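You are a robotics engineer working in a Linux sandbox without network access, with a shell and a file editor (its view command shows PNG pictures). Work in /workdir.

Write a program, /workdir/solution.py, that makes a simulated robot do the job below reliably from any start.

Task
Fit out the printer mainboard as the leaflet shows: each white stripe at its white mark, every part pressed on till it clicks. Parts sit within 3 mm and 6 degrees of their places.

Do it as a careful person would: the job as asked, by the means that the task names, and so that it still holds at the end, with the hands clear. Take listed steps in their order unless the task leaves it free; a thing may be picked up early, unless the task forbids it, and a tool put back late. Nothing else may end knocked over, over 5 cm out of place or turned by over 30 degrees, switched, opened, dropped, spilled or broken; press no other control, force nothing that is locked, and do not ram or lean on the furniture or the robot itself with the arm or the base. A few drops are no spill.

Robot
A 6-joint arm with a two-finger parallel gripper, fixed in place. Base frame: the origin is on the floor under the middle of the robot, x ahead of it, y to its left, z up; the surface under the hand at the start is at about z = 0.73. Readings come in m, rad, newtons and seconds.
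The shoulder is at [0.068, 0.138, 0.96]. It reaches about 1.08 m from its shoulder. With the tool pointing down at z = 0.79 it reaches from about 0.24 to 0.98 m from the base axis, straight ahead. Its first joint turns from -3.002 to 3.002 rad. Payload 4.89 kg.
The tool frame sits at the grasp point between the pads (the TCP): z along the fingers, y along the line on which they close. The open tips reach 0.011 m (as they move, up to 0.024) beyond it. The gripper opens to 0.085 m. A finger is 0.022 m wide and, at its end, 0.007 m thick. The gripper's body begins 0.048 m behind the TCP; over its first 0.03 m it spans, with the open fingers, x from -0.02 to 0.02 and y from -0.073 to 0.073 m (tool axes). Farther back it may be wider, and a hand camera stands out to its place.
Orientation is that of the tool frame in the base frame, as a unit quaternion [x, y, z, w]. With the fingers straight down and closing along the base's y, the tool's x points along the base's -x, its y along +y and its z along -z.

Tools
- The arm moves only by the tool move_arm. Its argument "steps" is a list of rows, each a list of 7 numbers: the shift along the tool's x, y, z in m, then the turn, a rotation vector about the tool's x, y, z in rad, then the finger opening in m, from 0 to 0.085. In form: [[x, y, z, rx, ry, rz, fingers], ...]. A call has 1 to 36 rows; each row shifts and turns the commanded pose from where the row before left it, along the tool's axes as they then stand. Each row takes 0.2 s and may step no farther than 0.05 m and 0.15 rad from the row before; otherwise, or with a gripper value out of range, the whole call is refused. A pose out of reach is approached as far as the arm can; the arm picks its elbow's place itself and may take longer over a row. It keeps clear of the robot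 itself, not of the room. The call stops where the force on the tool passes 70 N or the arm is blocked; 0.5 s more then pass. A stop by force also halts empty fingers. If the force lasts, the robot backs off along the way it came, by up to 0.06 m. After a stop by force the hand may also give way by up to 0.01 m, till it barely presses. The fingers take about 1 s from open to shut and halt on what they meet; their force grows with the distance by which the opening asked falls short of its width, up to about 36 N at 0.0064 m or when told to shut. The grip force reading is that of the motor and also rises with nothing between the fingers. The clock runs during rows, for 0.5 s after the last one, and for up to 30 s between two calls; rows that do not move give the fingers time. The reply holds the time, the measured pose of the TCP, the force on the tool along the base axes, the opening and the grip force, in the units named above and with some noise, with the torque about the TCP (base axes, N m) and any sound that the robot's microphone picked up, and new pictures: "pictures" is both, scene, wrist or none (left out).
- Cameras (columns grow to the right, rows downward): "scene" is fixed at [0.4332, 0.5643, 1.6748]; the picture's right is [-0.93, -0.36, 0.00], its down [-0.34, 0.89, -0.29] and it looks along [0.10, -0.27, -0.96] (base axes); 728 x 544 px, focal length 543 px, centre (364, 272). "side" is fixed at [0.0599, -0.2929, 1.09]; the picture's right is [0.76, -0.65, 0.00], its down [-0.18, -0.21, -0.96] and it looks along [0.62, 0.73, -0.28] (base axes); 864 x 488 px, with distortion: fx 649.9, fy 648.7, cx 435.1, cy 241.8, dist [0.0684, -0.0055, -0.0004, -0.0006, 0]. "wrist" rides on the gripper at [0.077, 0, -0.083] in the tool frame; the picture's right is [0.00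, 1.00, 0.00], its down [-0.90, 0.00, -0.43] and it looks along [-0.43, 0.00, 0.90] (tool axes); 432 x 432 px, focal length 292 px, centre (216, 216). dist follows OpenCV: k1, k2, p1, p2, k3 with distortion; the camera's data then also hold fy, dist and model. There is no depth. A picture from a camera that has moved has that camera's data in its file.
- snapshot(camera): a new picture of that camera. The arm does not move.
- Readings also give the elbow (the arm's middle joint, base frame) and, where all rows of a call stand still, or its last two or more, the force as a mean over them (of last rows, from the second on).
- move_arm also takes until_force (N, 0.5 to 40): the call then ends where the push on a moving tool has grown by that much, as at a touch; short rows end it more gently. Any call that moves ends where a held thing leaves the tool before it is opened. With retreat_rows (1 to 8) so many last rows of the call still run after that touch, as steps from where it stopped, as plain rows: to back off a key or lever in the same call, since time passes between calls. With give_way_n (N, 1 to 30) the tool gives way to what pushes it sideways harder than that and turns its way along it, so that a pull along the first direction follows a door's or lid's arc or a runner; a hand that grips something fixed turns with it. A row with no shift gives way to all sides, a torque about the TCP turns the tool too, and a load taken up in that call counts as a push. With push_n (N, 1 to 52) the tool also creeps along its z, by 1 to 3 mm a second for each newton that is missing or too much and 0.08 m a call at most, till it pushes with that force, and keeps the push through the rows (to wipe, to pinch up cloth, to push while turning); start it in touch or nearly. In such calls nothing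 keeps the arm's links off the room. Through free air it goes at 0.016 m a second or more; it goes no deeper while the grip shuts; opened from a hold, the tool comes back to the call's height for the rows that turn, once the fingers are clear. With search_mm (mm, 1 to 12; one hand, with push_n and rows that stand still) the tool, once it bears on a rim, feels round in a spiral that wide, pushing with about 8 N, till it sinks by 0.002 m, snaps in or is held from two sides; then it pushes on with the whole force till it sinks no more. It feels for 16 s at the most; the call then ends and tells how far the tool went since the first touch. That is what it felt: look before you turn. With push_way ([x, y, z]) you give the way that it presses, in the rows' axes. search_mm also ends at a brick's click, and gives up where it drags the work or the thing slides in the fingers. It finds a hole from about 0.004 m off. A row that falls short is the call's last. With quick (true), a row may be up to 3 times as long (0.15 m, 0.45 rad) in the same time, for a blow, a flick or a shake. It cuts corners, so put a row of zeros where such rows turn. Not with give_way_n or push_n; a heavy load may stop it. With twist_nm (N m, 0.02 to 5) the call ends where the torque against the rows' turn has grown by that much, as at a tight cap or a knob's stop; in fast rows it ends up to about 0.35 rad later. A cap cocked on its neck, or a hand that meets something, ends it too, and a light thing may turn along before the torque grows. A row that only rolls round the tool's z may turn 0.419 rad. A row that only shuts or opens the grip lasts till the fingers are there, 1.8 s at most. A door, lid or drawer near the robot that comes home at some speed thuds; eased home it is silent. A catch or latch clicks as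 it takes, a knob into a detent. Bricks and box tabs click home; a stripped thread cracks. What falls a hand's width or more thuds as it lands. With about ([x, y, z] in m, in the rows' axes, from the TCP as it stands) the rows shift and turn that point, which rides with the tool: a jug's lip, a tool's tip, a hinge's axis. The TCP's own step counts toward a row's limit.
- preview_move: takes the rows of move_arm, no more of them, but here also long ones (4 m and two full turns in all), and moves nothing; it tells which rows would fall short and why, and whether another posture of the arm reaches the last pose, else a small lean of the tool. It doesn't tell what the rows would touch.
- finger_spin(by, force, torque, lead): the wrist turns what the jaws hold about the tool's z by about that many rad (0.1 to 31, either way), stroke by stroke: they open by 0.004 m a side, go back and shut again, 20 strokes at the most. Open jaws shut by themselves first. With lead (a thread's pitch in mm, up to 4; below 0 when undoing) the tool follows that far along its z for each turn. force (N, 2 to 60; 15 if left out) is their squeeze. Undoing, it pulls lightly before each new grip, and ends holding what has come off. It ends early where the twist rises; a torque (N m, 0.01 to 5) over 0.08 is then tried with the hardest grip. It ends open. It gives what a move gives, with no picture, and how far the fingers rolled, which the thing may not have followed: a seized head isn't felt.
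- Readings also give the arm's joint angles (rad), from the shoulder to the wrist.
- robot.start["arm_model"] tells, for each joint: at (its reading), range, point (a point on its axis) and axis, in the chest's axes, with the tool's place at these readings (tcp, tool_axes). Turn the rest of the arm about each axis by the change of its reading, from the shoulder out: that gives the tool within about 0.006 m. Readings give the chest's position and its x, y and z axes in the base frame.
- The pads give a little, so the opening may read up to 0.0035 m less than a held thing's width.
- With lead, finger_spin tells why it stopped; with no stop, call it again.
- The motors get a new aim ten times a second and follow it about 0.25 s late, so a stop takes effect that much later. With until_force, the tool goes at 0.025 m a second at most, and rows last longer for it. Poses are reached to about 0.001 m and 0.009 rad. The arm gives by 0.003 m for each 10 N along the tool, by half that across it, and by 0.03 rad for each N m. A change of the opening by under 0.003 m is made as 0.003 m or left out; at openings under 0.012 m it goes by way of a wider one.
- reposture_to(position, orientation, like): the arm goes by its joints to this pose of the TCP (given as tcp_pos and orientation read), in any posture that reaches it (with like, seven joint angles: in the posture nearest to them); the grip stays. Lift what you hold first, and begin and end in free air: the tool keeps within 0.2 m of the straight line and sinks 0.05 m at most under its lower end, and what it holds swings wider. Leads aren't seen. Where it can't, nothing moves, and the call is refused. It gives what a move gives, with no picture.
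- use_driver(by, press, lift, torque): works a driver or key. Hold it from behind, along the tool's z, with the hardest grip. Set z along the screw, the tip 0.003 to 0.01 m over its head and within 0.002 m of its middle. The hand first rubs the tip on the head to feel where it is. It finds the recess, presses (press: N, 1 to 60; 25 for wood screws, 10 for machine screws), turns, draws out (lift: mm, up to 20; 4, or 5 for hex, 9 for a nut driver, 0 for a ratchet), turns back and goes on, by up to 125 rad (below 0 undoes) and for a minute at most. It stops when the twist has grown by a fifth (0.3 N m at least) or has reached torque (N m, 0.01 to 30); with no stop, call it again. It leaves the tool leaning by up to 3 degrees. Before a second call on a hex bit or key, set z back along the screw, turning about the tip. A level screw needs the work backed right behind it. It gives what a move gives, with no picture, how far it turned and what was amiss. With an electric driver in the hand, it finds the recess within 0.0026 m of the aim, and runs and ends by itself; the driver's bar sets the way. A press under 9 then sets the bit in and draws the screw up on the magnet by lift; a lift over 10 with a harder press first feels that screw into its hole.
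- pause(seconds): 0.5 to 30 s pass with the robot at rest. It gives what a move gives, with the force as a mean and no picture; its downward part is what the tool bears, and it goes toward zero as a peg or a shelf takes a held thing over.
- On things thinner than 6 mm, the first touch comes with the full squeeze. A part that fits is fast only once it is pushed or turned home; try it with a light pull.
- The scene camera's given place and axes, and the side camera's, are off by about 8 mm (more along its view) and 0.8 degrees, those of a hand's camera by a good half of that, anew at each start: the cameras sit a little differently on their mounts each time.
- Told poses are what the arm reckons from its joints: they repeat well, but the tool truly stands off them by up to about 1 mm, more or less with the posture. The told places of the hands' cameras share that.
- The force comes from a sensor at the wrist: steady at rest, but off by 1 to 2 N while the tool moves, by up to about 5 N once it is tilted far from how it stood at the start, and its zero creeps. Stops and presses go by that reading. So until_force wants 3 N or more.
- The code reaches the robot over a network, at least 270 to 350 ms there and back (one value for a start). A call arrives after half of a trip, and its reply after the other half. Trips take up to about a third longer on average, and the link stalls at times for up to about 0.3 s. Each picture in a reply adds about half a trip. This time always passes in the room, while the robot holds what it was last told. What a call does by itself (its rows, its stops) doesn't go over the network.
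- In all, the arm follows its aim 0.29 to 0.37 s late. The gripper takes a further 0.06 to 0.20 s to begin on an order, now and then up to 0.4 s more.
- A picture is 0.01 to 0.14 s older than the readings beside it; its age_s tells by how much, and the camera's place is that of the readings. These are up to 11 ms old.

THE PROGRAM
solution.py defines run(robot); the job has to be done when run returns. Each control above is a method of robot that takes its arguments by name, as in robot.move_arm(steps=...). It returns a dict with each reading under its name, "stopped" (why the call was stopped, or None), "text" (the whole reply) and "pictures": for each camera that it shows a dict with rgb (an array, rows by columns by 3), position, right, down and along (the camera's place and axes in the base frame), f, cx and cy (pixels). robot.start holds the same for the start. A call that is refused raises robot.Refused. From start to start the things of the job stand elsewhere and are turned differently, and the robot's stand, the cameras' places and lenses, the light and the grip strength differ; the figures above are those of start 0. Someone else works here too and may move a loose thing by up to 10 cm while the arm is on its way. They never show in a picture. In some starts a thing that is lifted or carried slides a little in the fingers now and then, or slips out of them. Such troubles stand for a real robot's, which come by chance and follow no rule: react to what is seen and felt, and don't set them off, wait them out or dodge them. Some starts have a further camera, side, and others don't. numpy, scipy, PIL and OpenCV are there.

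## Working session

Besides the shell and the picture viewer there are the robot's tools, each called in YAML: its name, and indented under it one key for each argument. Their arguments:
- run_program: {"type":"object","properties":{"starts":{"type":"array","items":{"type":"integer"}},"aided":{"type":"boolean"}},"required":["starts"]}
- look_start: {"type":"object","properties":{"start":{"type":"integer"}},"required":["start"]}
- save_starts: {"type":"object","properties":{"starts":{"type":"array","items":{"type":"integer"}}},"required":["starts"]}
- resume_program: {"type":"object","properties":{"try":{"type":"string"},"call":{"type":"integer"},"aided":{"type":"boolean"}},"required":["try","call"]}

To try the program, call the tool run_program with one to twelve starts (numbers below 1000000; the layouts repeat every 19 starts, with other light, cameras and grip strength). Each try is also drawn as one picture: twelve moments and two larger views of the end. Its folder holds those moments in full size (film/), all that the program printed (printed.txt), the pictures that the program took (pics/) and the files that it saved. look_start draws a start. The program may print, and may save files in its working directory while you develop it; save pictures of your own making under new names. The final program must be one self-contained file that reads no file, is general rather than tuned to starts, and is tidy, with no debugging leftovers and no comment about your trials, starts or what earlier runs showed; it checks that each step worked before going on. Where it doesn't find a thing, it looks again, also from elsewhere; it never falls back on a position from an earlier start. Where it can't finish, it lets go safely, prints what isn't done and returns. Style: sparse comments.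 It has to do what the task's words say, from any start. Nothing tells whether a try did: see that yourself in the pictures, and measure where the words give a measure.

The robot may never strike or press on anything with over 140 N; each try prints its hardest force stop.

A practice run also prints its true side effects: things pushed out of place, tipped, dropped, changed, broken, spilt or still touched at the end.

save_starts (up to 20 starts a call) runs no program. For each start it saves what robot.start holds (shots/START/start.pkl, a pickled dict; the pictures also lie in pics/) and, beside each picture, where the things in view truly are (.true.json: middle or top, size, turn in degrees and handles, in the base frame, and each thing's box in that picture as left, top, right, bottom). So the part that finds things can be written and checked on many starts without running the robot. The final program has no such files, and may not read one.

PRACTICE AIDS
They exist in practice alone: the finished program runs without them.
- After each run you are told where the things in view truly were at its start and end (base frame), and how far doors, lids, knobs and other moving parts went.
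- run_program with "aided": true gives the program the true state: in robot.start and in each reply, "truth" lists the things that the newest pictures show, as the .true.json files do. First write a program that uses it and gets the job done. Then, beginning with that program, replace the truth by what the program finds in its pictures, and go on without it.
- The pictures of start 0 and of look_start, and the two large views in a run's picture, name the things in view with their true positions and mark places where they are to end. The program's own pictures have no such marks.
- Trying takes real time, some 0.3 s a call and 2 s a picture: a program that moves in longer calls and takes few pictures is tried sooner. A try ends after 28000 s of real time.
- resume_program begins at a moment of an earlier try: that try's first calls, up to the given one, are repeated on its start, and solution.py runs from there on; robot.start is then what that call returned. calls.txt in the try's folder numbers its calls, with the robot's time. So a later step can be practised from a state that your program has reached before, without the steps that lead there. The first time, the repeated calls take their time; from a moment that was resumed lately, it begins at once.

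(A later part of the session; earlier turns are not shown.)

View /workdir/v/a.png

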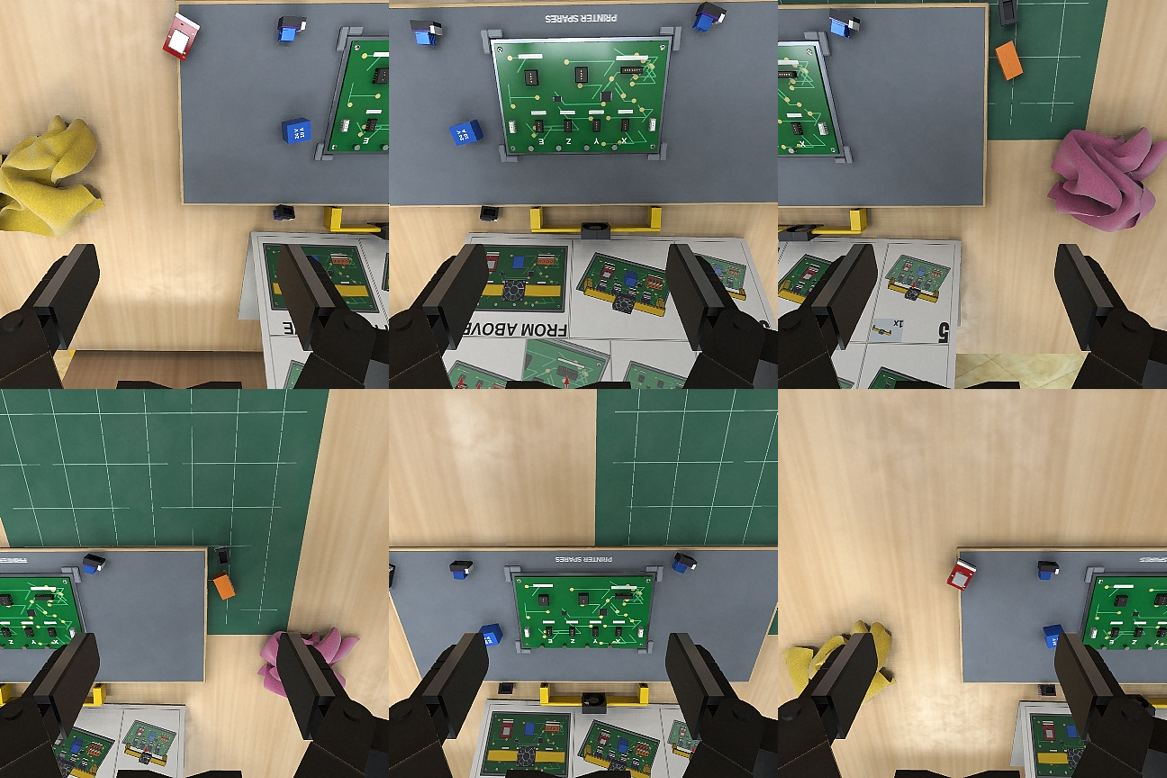

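```bash
cd /workdir; wc -l src/*.py; cat src/a_geom.py src/b_shapes.py
```

```text
  144 src/a_geom.py
  148 src/b_shapes.py
  292 src/c_vision.py
  122 src/d_arm.py
  232 src/e_bench.py
  157 src/f_plan.py
  246 src/g_job.py
   62 src/z_dev.py
 1403 total
"""Fits out the printer mainboard: drivers, terminal block, radio, relay, then the fan bridge."""
import itertools
from dataclasses import dataclass
from functools import cached_property

import cv2
import numpy as np
from scipy.optimize import least_squares
from scipy.spatial import ConvexHull
from scipy.spatial.transform import Rotation

MM = 1e-3
X, Y, Z = np.eye(3)
SIGNS = np.array(list(itertools.product((-1, 1), repeat=3)))


class Trouble(Exception):
    """A step did not work out."""


# ---------------------------------------------------------------- geometry

def turn(rotvec):
    return Rotation.from_rotvec(np.reshape(rotvec, (-1, 3))).as_matrix().reshape(np.shape(rotvec) + (3,))


def pose(rot=np.eye(3), pos=(0, 0, 0)):
    rot, pos = np.asarray(rot, float), np.asarray(pos, float)
    T = np.zeros(np.broadcast_shapes(rot.shape[:-2], pos.shape[:-1]) + (4, 4))
    T[..., :3, :3], T[..., :3, 3], T[..., 3, 3] = rot, pos, 1
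    return T


def shift(pos):
    return pose(pos=pos)


def inv(T):
    return np.linalg.inv(T)


def apply(T, points):
    return np.asarray(points) @ T[:3, :3].T + T[:3, 3]


def unit(v):
    return v / np.maximum(np.linalg.norm(v, axis=-1, keepdims=True), 1e-12)


def norm(v):
    return np.linalg.norm(v, axis=-1)


def angle_between(A, B):
    trace = (A[..., :3, :3] * B[..., :3, :3]).sum((-1, -2))
    return np.arccos(np.clip((trace - 1) / 2, -1, 1))


def swing(a, b):
    """Rotation vector of the shortest turn from direction a to direction b."""
    axis = np.cross(a, b)
    if norm(axis) < 1e-9:
        axis = np.cross(a, X if abs(a[0]) < 0.9 else Y) * 1e-9
    return unit(axis) * np.arctan2(norm(np.cross(a, b)), np.dot(a, b))


def nudged(T, step, centre):
    """T shifted by step[:3] and turned by step[3:] about its own point `centre`."""
    rot = turn(step[..., 3:]) @ T[..., :3, :3]
    return pose(rot, T[..., :3, 3] + step[..., :3] + (T[..., :3, :3] - rot) @ centre)


def sphere_points(n):
    z = 1 - (2 * np.arange(n) + 1) / n
    a = np.arange(n) * np.pi * (3 - 5 ** 0.5)
    return np.c_[np.sqrt(1 - z * z) * np.cos(a), np.sqrt(1 - z * z) * np.sin(a), z]


class Boxes:
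    """A set of oriented boxes."""

    def __init__(self, frames=(), halves=()):
        self.frames = np.reshape(frames, (-1, 4, 4))
        self.halves = np.reshape(halves, (-1, 3))

    @classmethod
    def from_mm(cls, rows):
        """Rows of x0, x1, y0, y1, z0, z1."""
        ends = np.array([row[:6] for row in rows], float).reshape(-1, 3, 2) * MM
        return cls(shift(ends.mean(2)), abs(ends[..., 1] - ends[..., 0]) / 2)

    def __add__(self, other):
        return Boxes(np.r_[self.frames, other.frames], np.r_[self.halves, other.halves])

    def __getitem__(self, which):
        return Boxes(self.frames[which], self.halves[which])

    def __len__(self):
        return len(self.halves)

    def at(self, T):
        return Boxes(T @ self.frames, self.halves)

    def grown(self, by):
        return Boxes(self.frames, self.halves + by)

    def corners(self):
        return (SIGNS * self.halves[:, None]) @ self.frames[:, :3, :3].transpose(0, 2, 1) + self.frames[:, None, :3, 3]

    def local(self, points):
        return np.einsum('nbi,bij->nbj', np.reshape(points, (-1, 1, 3)) - self.frames[:, :3, 3], self.frames[:, :3, :3])

    def distance(self, points):
        """Distance from each point to the nearest box."""
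        return norm(np.maximum(abs(self.local(points)) - self.halves, 0)).min(1, initial=1.0)

    def cast(self, eye, points):
        """First box on each ray from the eye: its range (1 at the point) and its index (-1 for none)."""
        origin = self.local(eye)
        way = self.local(points) - origin
        way[abs(way) < 1e-12] = 1e-12
        a, b = (-self.halves - origin) / way, (self.halves - origin) / way
        near, far = np.minimum(a, b).max(2), np.maximum(a, b).min(2)
        near[(near > far) | (far < 0)] = np.inf
        first = near.min(1)
        return first, np.where(np.isfinite(first), near.argmin(1), -1)

    def gaps(self, poses, others, limit=0.03):
        """Clearance to `others` (a lower bound, at most `limit`) of each of these boxes at each pose."""
        frames = np.reshape(poses, (-1, 1, 4, 4)) @ self.frames
        out = np.full(frames.shape[:2], limit)
        rough = norm(np.maximum(abs(others.local(frames[..., :3, 3])) - others.halves, 0))
        n, i, j = np.nonzero(rough.reshape(*out.shape, len(others)) < (norm(self.halves) + limit)[:, None])
        if len(n):
            rel = inv(others.frames)[j] @ frames[n, i]
            rot, mine, theirs = rel[:, :3, :3].transpose(0, 2, 1), self.halves[i], others.halves[j]
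            crossed = np.cross(rot[:, :, None], np.eye(3)).reshape(-1, 9, 3)
            axes = unit(np.concatenate([np.broadcast_to(np.eye(3), rot.shape), rot, crossed], 1))
            apart = (abs(axes @ rel[:, :3, 3:]) - abs(axes) @ theirs[..., None]
                     - abs(axes @ rel[:, :3, :3]) @ mine[..., None])[..., 0]
            np.minimum.at(out, (n, i), np.where(norm(axes) > 0.5, apart, -1).max(1))
        return out


# ---------------------------------------------------------------- shapes of the things (mm)

DIRECTIONS = sphere_points(300)


class Shape:
    """A thing made of boxes. Its origin is the middle of its underside; a stripe lies toward -y."""

    def __init__(self, name, looks, solids, grips=1, symmetric=False, grain=2.0):
        self.name, self.symmetric, self.grain = name, symmetric, grain * MM
        self.looks, self.colours = Boxes.from_mm(looks), np.array([row[6] for row in looks])
        self.solids, self.grips = Boxes.from_mm(solids), grips
        self.corners = self.solids.corners().reshape(-1, 3)
        self.centre = np.average(self.solids.frames[:, :3, 3], 0, self.solids.halves.prod(1))
        self.radius = norm(self.corners - self.centre).max()

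    def middle(self, T):
        return apply(T, self.centre)

    @cached_property
    def skin(self):
        """Surface points, their colours, and the area that each shows toward each of DIRECTIONS."""
        points, normals, areas, colours = [], [], [], []
        for frame, half, colour in zip(self.looks.frames, self.looks.halves, self.colours):
            for axis, side in itertools.product(range(3), (-1, 1)):
                counts = np.maximum(np.round(2 * half / self.grain), 1).astype(int)
                counts[axis] = 1
                grid = np.stack(np.meshgrid(*[(np.arange(n) + 0.5) / n * 2 - 1 for n in counts]), -1).reshape(-1, 3)
                grid[:, axis] = side
                points.append(apply(frame, grid * half))
                normals += [np.eye(3)[axis] * side] * len(grid)
                areas += [4 * half.prod() / half[axis] / len(grid)] * len(grid)
                colours += [colour] * len(grid)
        points, normals, areas, colours = np.vstack(points), np.array(normals), np.array(areas), np.array(colours)
        keep = (self.looks.distance(points + normals * 0.02 * MM) > 0) & (areas > 0.2 * self.grain ** 2)
        points, normals, areas, colours = points[keep], normals[keep], areas[keep], colours[keep]
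        shown = np.maximum(DIRECTIONS @ normals.T, 0) * areas
        for row, way in zip(shown, DIRECTIONS):
            front = row > 0
            row[front] *= self.looks.cast(way * 10, points[front])[0] > 1 - 0.1 * MM / 10
        return points, np.array([SHADES.index(c) for c in colours]), shown.astype(np.float32)

    @cached_property
    def edges(self):
        """Points along the edges of the boxes, with the edges' directions."""
        points, ways = [], []
        for frame, half in zip(self.looks.frames, self.looks.halves):
            for axis, a, b in itertools.product(range(3), (-1, 1), (-1, 1)):
                reach = half[axis] - 0.8 * MM
                if reach > 0:
                    for t in np.linspace(-reach, reach, 2 + int(3 * reach / self.grain)):
                        point = np.roll([0, a, b], axis) * half + np.eye(3)[axis] * t
                        points.append(apply(frame, point))
                        ways.append(np.eye(3)[axis])
        return np.array(points), np.array(ways)

    @cached_property
    def rests(self):
        """Poses in which it lies still on the plane z = 0, the upright one first."""
        hull = ConvexHull(self.corners)
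        found = []
        for *normal, offset in sorted(np.unique(hull.equations.round(6), axis=0), key=lambda e: e[2]):
            T = pose(turn(swing(np.array(normal), -Z)), -offset * Z)
            T[:2, 3] -= self.middle(T)[:2]
            corners = apply(T, self.corners)
            foot = ConvexHull(corners[corners[:, 2] < 0.05 * MM, :2])
            if foot.equations[:, 2].max() < -0.8 * MM and self.middle(T)[2] < 30 * MM + self.corners[:, 2].max() / 2:
                found.append(T)
        return found


def block(x, y, half_x, half_y, z0, z1, *colour):
    return (x - half_x, x + half_x, y - half_y, y + half_y, z0, z1, *colour)


DRIVER = Shape('stepper driver',
               looks=[block(0, 0, 8.5, 11.5, 0, 8.1, 'black'), block(0, 0, 8.5, 11.5, 8.1, 9.7, 'purple'),
                      block(0, 3, 6.4, 6.4, 9.7, 20.6, 'blue'), (-8.7, 8.7, -11.7, -7.9, 3.9, 10.5, 'white')],
               solids=[block(0, 0, 8.5, 11.5, 0, 9.7), block(0, 3, 6.4, 6.4, 9.7, 20.6)], grips=2)
SCREWS = (-12, -4, 4, 12)
TERMINAL = Shape('terminal block',
                 looks=[block(0, 0, 17, 8, 0, 19, 'orange'), (-17.2, 17.2, -8.4, -4.7, 15.6, 19.4, 'white'),
                        block(0, 0, 12, 3.5, -0.1, 0, 'hollow')]
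                 + [block(x, 2, 2, 2, 19, 19.8, 'screw') for x in SCREWS]
                 + [block(x, -8, 2.5, 0.1, 8, 13, 'black') for x in SCREWS],
                 solids=[block(0, 0, 17, 8, 0, 19)])
RADIO = Shape('radio module',
              looks=[block(0, 0, 13, 18, 0, 10, 'black'), block(0, 0, 13, 18, 10, 11.6, 'red'),
                     block(0, 4, 8, 8.5, 11.6, 14.6, 'metal'), (-13.2, 13.2, -18.4, -14.5, 5.2, 12.3, 'white')],
              solids=[block(0, 0, 13, 18, 0, 11.6), block(0, 4, 8, 8.5, 11.6, 14.6)], grain=2.5)
RELAY = Shape('bed relay',
              looks=[block(0, 0, 11, 13, 0, 23, 'blue'), block(0, 0, 6, 5.5, 23, 23.1, 'print'),
                     block(0, 0, 7, 8, -0.1, 0, 'hollow')],
              solids=[block(0, 0, 11, 13, 0, 23)], symmetric=True, grain=2.5)
BRIDGE_BOXES = [block(0, 0, 20, 20, 28, 41, 'black')] + [
    box for side in (-1, 1) for box in (block(side * 54.75, 0, 34.75, 11, 29, 32, 'yellow'),
                                        block(side * 83, 0, 6.5, 11, 0, 29, 'yellow'))]
BRIDGE = Shape('fan bridge', looks=BRIDGE_BOXES, solids=BRIDGE_BOXES, symmetric=True, grain=4.5)

# The leaflet's steps in their order, with each part's place on the mainboard.
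PLACES = [(DRIVER, x, 26.9) for x in (-51, -17, 17, 51)] + [
    (TERMINAL, -55, -32.1), (RADIO, 55, -26.1), (RELAY, 0, -28.1), (BRIDGE, 0, 27)]
HEADER_HEIGHT = 6 * MM
HEADERS = [block(x, 26.9, 4.3, 7.3, 0, 5.7, 'black') for x in (-51, -17, 17, 51)] + [
    block(-55, -32.1, 12, 3.5, 0, 5.7, 'black'), block(55, -26.1, 7, 8, 0, 5.7, 'black'),
    block(0, -28.1, 7, 8, 0, 5.7, 'black'), block(-83, 27, 3.3, 7.3, 0, 5.7, 'white'), block(83, 27, 3.3, 7.3, 0, 5.7, 'white')]
MARKS = [block(x, 12, 8.5, 2, 0, 0.2, 'white') for x in (-51, -17, 17, 51)] + [
    block(-55, -44.1, 17, 2, 0, 0.2, 'white'), block(55, -47.1, 13, 2, 0, 0.2, 'white')]
CAPACITORS = [block(x, 54.5, 3.3, 3.3, 0, 8) for x in (-40, -5, 29, 64)]
CHIPS = [block(-28, -5, 6.5, 6, 0, 2), block(28, -3, 5, 3.5, 0, 2)]
BRACKETS = [block(a * 94, b * 62, 12, 12, -8, -0.5) for a in (-1, 1) for b in (-1, 1)]
MAINBOARD = Shape('mainboard', looks=[block(0, 0, 93, 60, -0.2, 0, 'green')] + HEADERS + MARKS,
                  solids=[block(0, 0, 98, 65, -8, 0)] + HEADERS + CAPACITORS + CHIPS + BRACKETS, grain=3.5)
# What it stands on, in the mainboard's frame.
SPARES_TOP, TABLE_TOP = -8 * MM, -17 * MM
SPARES = Boxes.from_mm([block(0, 22, 280, 120, -40, SPARES_TOP / MM)])
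TABLE = Boxes.from_mm([block(0, 0, 2000, 2000, -200, TABLE_TOP / MM)])


# ---------------------------------------------------------------- the hand (tool frame)

OPEN = 0.085
CAMERA = pose(np.array([[0, -0.9027, -0.4303], [1, 0, 0], [0, -0.4303, 0.9027]]), (0.077, 0, -0.0826))
DOWN = np.diag([-1.0, 1.0, -1.0])
PAD_HALF_WIDTH, PAD_LENGTH = 11 * MM, 37 * MM


def tip(opening):
    """How far the fingertips reach beyond the TCP: they swing on parallel links."""
    return np.sqrt(0.0575 ** 2 - (opening / 2 - 0.0057) ** 2) - 0.033


def fingers(opening, closing_to=None):
    """The pads and their backs, swept over a range of openings."""
    narrow = opening if closing_to is None else closing_to
    inner, outer, end = narrow / 2 / MM, opening / 2 / MM, tip(narrow) / MM
    return Boxes.from_mm([(-x, x, side * inner, side * (outer + y), end - 38, end - z)
                          for side in (-1, 1) for x, y, z in ((11, 7.5, 0), (7.5, 13.5, 6))])


def hand_body(opening):
    half, end = opening / 2 / MM, tip(opening) / MM
    knuckles = [(-19, 19, side * half, side * (half + 33), -50, end - 37) for side in (-1, 1)]
    return (Boxes.from_mm(knuckles + [(-20, 20, -73, 73, -80, -44), (-39, 39, -42, 42, -200, -72),
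                                      (-60, -38, -20, 20, -118, -72), (38, 80, -6, 6, -122, -92)])
            + Boxes.from_mm([(-15, 15, -15, 15, -28, 1)]).at(CAMERA))
```

```bash
cd /workdir; cat src/c_vision.py
```

```text
# ---------------------------------------------------------------- pictures

SHADES = ('black', 'white', 'blue', 'purple', 'orange', 'red', 'yellow', 'green', 'metal', 'screw', 'print', 'hollow')
NO_SHARP_EDGE = ('screw', 'print', 'hollow')


def ramp(value, low, high):
    return np.clip((value - low) / (high - low), 0, 1)


class Lens:
    """What is learnt about a camera during the job: its error on its mount and its colour cast."""

    def __init__(self):
        self.error, self.cast = np.eye(4), np.ones(3, np.float32)


class View:
    def __init__(self, picture, lens, opening=None):
        self.rgb, self.lens, self.opening = picture['rgb'].astype(np.float32), lens, opening
        axes = np.array([picture['right'], picture['down'], picture['along']]).T
        self.told = pose(Rotation.from_matrix(axes).as_matrix(), picture['position'])
        self.f, self.mid = picture['f'], np.array([picture['cx'], picture['cy']]) - 0.5
        self.size = np.array(self.rgb.shape[1::-1])
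        self.tool = self.told @ inv(CAMERA)
        self.hand = Boxes()
        if opening is not None:
            self.hand = (fingers(opening) + hand_body(opening)[:3]).at(self.tool)

    @property
    def T(self):
        return self.told @ self.lens.error

    def project(self, points):
        q = apply(inv(self.T), points)
        return q[..., :2] / np.maximum(q[..., 2:], 0.005) * self.f + self.mid

    def rays(self, pixels):
        flat = (np.asarray(pixels) - self.mid) / self.f
        return np.concatenate([flat, np.ones_like(flat[..., :1])], -1) @ self.T[:3, :3].T

    def on_plane(self, pixels, z):
        rays = self.rays(pixels)
        return self.T[:3, 3] + rays * (z - self.T[2, 3]) / np.minimum(rays[..., 2:], -1e-3)

    def pixel_area(self, point):
        """Area that a pixel covers at that point, across the ray."""
        q = apply(inv(self.T), point)
        return q[2] ** 3 / norm(q) / self.f ** 2

    def mask(self, boxes):
        out = np.zeros(self.rgb.shape[:2], np.uint8)
        for corners in boxes.corners():
            if apply(inv(self.T), corners)[:, 2].max() > 0.01:
                cv2.fillConvexPoly(out, cv2.convexHull(self.project(corners).round().astype(np.int32)), 1)
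        return out > 0

    @cached_property
    def hidden(self):
        return self.mask(self.hand.grown(1.5 * MM))

    def sees(self, point, radius=0.0):
        pixels = self.project(point + radius * np.array([X, -X, Y, -Y])).round().astype(int)
        return bool(((pixels >= 0) & (pixels < self.size)).all() and not self.hidden[pixels[:, 1], pixels[:, 0]].any())

    @cached_property
    def colour(self):
        """How far each pixel has each colour, from 0 to 1."""
        smooth = cv2.GaussianBlur(self.rgb / self.lens.cast, (0, 0), 0.8)
        hue, sat, val = cv2.split(cv2.cvtColor(smooth + 3, cv2.COLOR_RGB2HSV))
        plain = (sat < 0.15) & (val > 45) & (val < 200) & ~self.hidden
        level = val / (np.median(val[plain]) if plain.sum() > 3000 else 100)

        def tinted(low, high, least):
            off = abs((hue - (low + high) / 2 + 180) % 360 - 180) - (high - low) / 2
            return ramp(off, 5, -3) * ramp(sat, least - 0.08, least + 0.08) * ramp(val, 14, 26)

        c = dict(blue=tinted(195, 238, 0.4), purple=tinted(245, 300, 0.35), orange=tinted(13, 27, 0.58),
                 red=tinted(345, 369, 0.38), yellow=tinted(42, 62, 0.72), green=tinted(100, 160, 0.2),
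                 pink=tinted(305, 345, 0.3), straw=tinted(44, 66, 0.45))
        grey = ramp(sat, 0.42, 0.26)
        dull = np.maximum(grey, ramp(sat, 0.62, 0.5) * (hue < 60))
        c['black'] = np.maximum(ramp(level, 0.68, 0.44) * dull, ramp(val, 30, 16))
        c['white'] = ramp(level, 1.0, 1.35) * ramp(sat, 0.32, 0.2)
        c['metal'] = grey * (1 - c['black'])
        c['screw'] = ramp(sat, 0.7, 0.45)
        c['print'] = cv2.dilate(ramp(sat, 0.62, 0.4) * ramp(level, 1.0, 1.3), np.ones((5, 5)))
        c['hollow'] = ramp(val / cv2.dilate(val * (sat > 0.6), np.ones((25, 25))).clip(1), 0.55, 0.3)
        return c

    def evidence(self, blur, held):
        """For each shade, how much each pixel speaks for it (positive) or against it."""
        store = self.__dict__.setdefault('_evidence', {})
        if (blur, held) not in store:
            c = self.colour
            e = {name: 2 * c[name] - 1 for name in SHADES}
            e['white'] = 2 * c['white'] + 0.8 * c['metal'] - 1
            e['purple'] = 2 * np.maximum(c['purple'], 0.7 * np.maximum(c['black'], c['blue'])) - 1
            e['blue'] = 2 * np.maximum(c['blue'], 0.35 * c['black']) - 1
            e['metal'] = 1.5 * c['metal'] + 0.6 * c['black'] - 1
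            e['hollow'] = np.maximum(2.2 * c['hollow'], 1.3 * np.maximum(c['orange'], c['blue'])) - 1
            e['print'] = 1.6 * c['print'] - 1 + 0.8 * np.maximum(c['blue'], cv2.blur(c['blue'], (9, 9)))
            maps = []
            for name in SHADES:
                layer = e[name].astype(np.float32)
                if name == 'black' or not held:
                    layer[self.hidden] = 0
                maps.append(np.pad(cv2.GaussianBlur(layer, (0, 0), blur), 1))
            store[blur, held] = np.array(maps)
        return store[blur, held]


def agreement(shape, poses, views, blur=0.7, held=False):
    """How well the pictures show the shape at each pose: the evidence summed over its pixels, and their number."""
    points, shades, shown = shape.skin
    poses = np.reshape(poses, (-1, 4, 4))
    total, area = np.zeros(len(poses)), np.zeros(len(poses))
    for view in views:
        maps = view.evidence(blur, held)
        rel = (inv(view.T) @ poses).astype(np.float32)
        middle = rel[:, :3, :3] @ shape.centre + rel[:, :3, 3]
        facing = (-np.einsum('nij,ni->nj', rel[:, :3, :3], middle) @ DIRECTIONS.T).argmax(1)
        scale = view.f ** 2 * norm(middle) / np.maximum(middle[:, 2], 0.02) ** 3
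        for part in np.array_split(np.arange(len(poses)), 1 + len(poses) * len(points) // 300000):
            q = rel[part, :3, :3] @ points.T.astype(np.float32) + rel[part, :3, 3:]
            zoom = np.float32(view.f) / np.maximum(q[:, 2], 0.005)
            u, v = [np.clip(q[:, k] * zoom + np.float32(view.mid[k] + 1.5), 0, view.size[k] + 1).astype(np.int32) for k in (0, 1)]
            seen, weights = maps[shades, v, u], shown[facing[part]]
            total[part] += (seen * weights).sum(1) * scale[part]
            area[part] += ((seen != 0) * weights).sum(1) * scale[part]
    return total, area


def match(shape, T, views, held=False):
    total, area = agreement(shape, T, views, held=held)
    return total[0] / max(area[0], 1.0)


def climb(shape, poses, views, spread, rounds, blur, tries=24, held=False, axes=np.eye(3)):
    """Random local search from several poses at once; spread holds three shifts and three turns along `axes`."""
    rng = np.random.default_rng(0)
    poses = np.reshape(poses, (-1, 4, 4))
    for k in range(rounds):
        steps = rng.normal(size=(len(poses), tries, 6)) * spread * 0.3 ** (k / rounds)
        steps *= rng.random(steps.shape) < 0.6
        steps[:, 0] = 0
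        trial = nudged(poses[:, None], steps @ np.kron(np.eye(2), axes.T), shape.centre)
        scores = agreement(shape, trial, views, blur, held)[0].reshape(len(poses), -1)
        poses = trial[np.arange(len(poses)), scores.argmax(1)]
    return poses, scores.max(1)


def distinct(shape, poses, scores, count, apart):
    """The best poses that differ from each other by a turn of `apart` or by their place."""
    order, kept = np.argsort(-scores), []
    twin = pose(turn(np.pi * Z))
    middles = poses[:, :3, :3] @ shape.centre + poses[:, :3, 3]
    while len(order) and len(kept) < count:
        best = order[0]
        kept.append(best)
        off = angle_between(poses[order], poses[best])
        if shape.symmetric:
            off = np.minimum(off, angle_between(poses[order], poses[best] @ twin))
        order = order[(off > apart) | (norm(middles[order] - middles[best]) > 0.5 * shape.radius)]
    return poses[kept], scores[kept]


def find_edges(shape, T, view, reach, cover=Boxes()):
    """Pairs the shape's visible colour edges with the nearest such edges in the picture."""
    points, ways = shape.edges
    world, ways = apply(T, points), ways @ T[:3, :3].T
    eye, boxes = view.T[:3, 3], shape.looks.at(T)
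    pixels, ranges = view.project(world), norm(world - eye)
    along = view.project(world + ways * 0.1 * MM) - pixels
    keep = (norm(along) > 0.03 * MM * view.f / ranges) & ((pixels > 5) & (pixels < view.size - 6)).all(1)
    keep[keep] = (1 - (boxes + view.hand + cover).cast(eye, world[keep])[0]) * ranges[keep] < 0.1 * MM
    points, world, pixels, along, ranges = points[keep], world[keep], pixels[keep], unit(along[keep]), ranges[keep]
    across = along[:, ::-1] * (1, -1)

    names = np.r_[shape.colours, ['black'] * len(view.hand), ['cover'] * len(cover), ['']]
    sides = [names[(boxes + view.hand + cover).cast(eye, eye + view.rays(pixels + across * d))[1]] for d in (-1.2, -0.1, 0.1, 1.2)]
    keep = (sides[0] == sides[1]) & (sides[2] == sides[3]) & (sides[0] != sides[3])
    keep &= ~np.isin(sides[0], NO_SHARP_EDGE + ('cover',)) & ~np.isin(sides[3], NO_SHARP_EDGE + ('cover',))
    points, pixels, along, across = points[keep], pixels[keep], along[keep], across[keep]
    if not len(points):
        return points, pixels, across, np.zeros(0)

    offsets = np.arange(-reach - 1, reach + 1.01, 0.25)

    def profile(image, extra):
        at = pixels[:, None] + across[:, None] * (offsets + extra)[:, None]
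        return sum(cv2.remap(image, (at + along[:, None] * k).astype(np.float32), None, cv2.INTER_LINEAR) for k in (-1, 0, 1)) / 3

    before, after = profile(view.rgb, -0.75), profile(view.rgb, 0.75)
    step = norm(after - before)
    fits = np.zeros(step.shape)
    for name in set(shape.colours) - set(NO_SHARP_EDGE):
        sign = (sides[3][keep] == name) * 1.0 - (sides[0][keep] == name)
        fits += sign[:, None] * (profile(view.colour[name], 1.5) - profile(view.colour[name], -1.5))
    merit = step / (norm(after + before) / 2 + 60) * (0.1 + fits.clip(0, 1)) * np.exp(-0.5 * (offsets / reach) ** 2)
    pick = np.where(abs(offsets) <= reach, merit, -1).argmax(1)
    rows = np.arange(len(pick))
    window = step * (abs(offsets - offsets[pick, None]) <= 1)
    peak = np.maximum(window - 0.75 * window.max(1, keepdims=True), 1e-9)
    found = (peak * offsets).sum(1) / peak.sum(1)
    weight = ramp(step[rows, pick], 6, 25) * (0.2 + 0.8 * ramp(fits[rows, pick], 0, 0.4))
    return points, pixels + across * found[:, None], across, weight


def fit_edges(shape, T, views, leeway=None, axes=np.eye(3), prior=None, reaches=(3, 2.5, 2, 1.5, 1.5), cover=Boxes()):
    """Refines a pose on edges. Returns it with the share of the edges that the pictures bear out."""
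    prior = T if prior is None else prior
    leeway = np.array((0.01,) * 3 + (0.3,) * 3 if leeway is None else leeway)
    stiffness = np.kron(np.eye(2), axes.T) / leeway[:, None]
    support = 0.0
    for reach in reaches:
        pairs = [find_edges(shape, T, view, reach, cover) for view in views]
        if sum(len(pair[0]) for pair in pairs) < 10:
            return T, 0.0
        for _ in range(3):
            rows, misses, weights = [], [], []
            for view, (points, pixels, across, weight) in zip(views, pairs):
                world = apply(T, points)
                q = apply(inv(view.T), world)
                slope = np.c_[across, -(across * q[:, :2]).sum(1) / q[:, 2]] * view.f / q[:, 2:] @ view.T[:3, :3].T
                rows.append(np.c_[slope, np.cross(world - shape.middle(T), slope)])
                misses.append(((pixels - view.project(world)) * across).sum(1))
                weights.append(weight)
            rows, misses, weights = np.vstack(rows), np.concatenate(misses), np.concatenate(weights)
            trust = np.sqrt(weights / (1 + (misses / (0.3 * reach)) ** 2))
            back = np.r_[shape.middle(prior) - shape.middle(T), Rotation.from_matrix(prior[:3, :3] @ T[:3, :3].T).as_rotvec()]
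            step = np.linalg.lstsq(np.r_[rows * trust[:, None], stiffness], np.r_[misses * trust, stiffness @ back], rcond=None)[0]
            T = nudged(T, step, shape.centre)
        support = np.mean(weights * np.exp(-(misses / 0.9) ** 2))
    return T, support


ORIENTATIONS = np.array([turn(np.pi * Z * k / 9) @ turn(swing(up, Z)) for up in sphere_points(110) for k in range(18)])


def lying(shape, turns):
    return np.array([pose(turn(2 * np.pi * Z * k / turns)) @ T for T in shape.rests for k in range(turns)])


def search(shape, near, views, ground, cover=Boxes()):
    """Finds a part in any pose near a point. Returns its pose, how well it matches, and its lead over other poses."""
    rots = np.r_[lying(shape, 24)[:, :3, :3], ORIENTATIONS]
    poses = pose(rots, near - rots @ shape.centre)
    spread = np.r_[[3 * MM] * 3, [3 * MM / shape.radius] * 3]
    coarse = max(2, round(2 * MM / views[0].pixel_area(near) ** 0.5))
    best, _ = distinct(shape, poses, agreement(shape, poses, views, coarse)[0], 40, 0.3)
    poses, scores = climb(shape, np.r_[best, poses[:-len(ORIENTATIONS)]], views, spread * (2, 2, 2, 0, 0, 0.5), 3, coarse, 14)
    poses, _ = distinct(shape, poses, scores, 40, 0.3)
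    poses, scores = climb(shape, poses, views, spread, 6, coarse / 2)
    poses, _ = distinct(shape, poses, scores, 16, 0.5)
    poses, scores = climb(shape, poses, views, spread / 2, 8, 0.7)
    poses, _ = distinct(shape, poses, scores, 8, 0.3)
    fitted = [fit_edges(shape, T, views, cover=cover) for T in poses]
    poses = np.array([T for T, _ in fitted])
    total, area = agreement(shape, poses, views)
    unsupported = ramp(abs(shape.solids.gaps(poses, ground).min(1)), 1.5 * MM, 6 * MM)
    scores = total / area.max(initial=1.0) + 0.4 * np.array([support for _, support in fitted]) - 0.15 * unsupported
    poses, scores = distinct(shape, poses, scores, 2, 0.5)
    return poses[0], scores[0], scores[0] - scores[1] if len(scores) > 1 else 1.0


def fit_board(T, view, spread=6 * MM):
    """The mainboard's pose in one picture, from a guess that may be some mm off."""
    spread = np.array([spread, spread, spread / 2, 0, 0, spread * 4])
    poses, _ = climb(MAINBOARD, [T] * 4, [view], spread, 6, 4, 40)
    poses, scores = climb(MAINBOARD, poses, [view], spread / 3, 6, 1.5, 30)
    return fit_edges(MAINBOARD, poses[scores.argmax()], [view], (0.01, 0.01, 0.01, 0.02, 0.02, 0.1))


def calibrate(lens, board, views):
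    """Solves for the camera's mount error and the level mainboard's pose; views are pairs of view and board fit."""
    pairs = [find_edges(MAINBOARD, T, view, 1.5) for view, T in views]
    board = nudged(board, np.r_[0, 0, 0, swing(board[:3, 2], Z)], np.zeros(3))

    def unpack(x):
        lens.error = pose(turn(x[3:6]), x[:3])
        return nudged(board, np.r_[x[6:9], 0, 0, x[9]], np.zeros(3))

    def misses(x):
        T = unpack(x)
        return np.concatenate([((view.project(apply(T, points)) - pixels) * across).sum(1) * np.sqrt(weight)
                               for (view, _), (points, pixels, across, weight) in zip(views, pairs)] + [x[:6] / 0.005])

    best = least_squares(misses, np.zeros(10), loss='soft_l1', f_scale=0.5, x_scale=0.001)
    return unpack(best.x), np.median(abs(best.fun))
```

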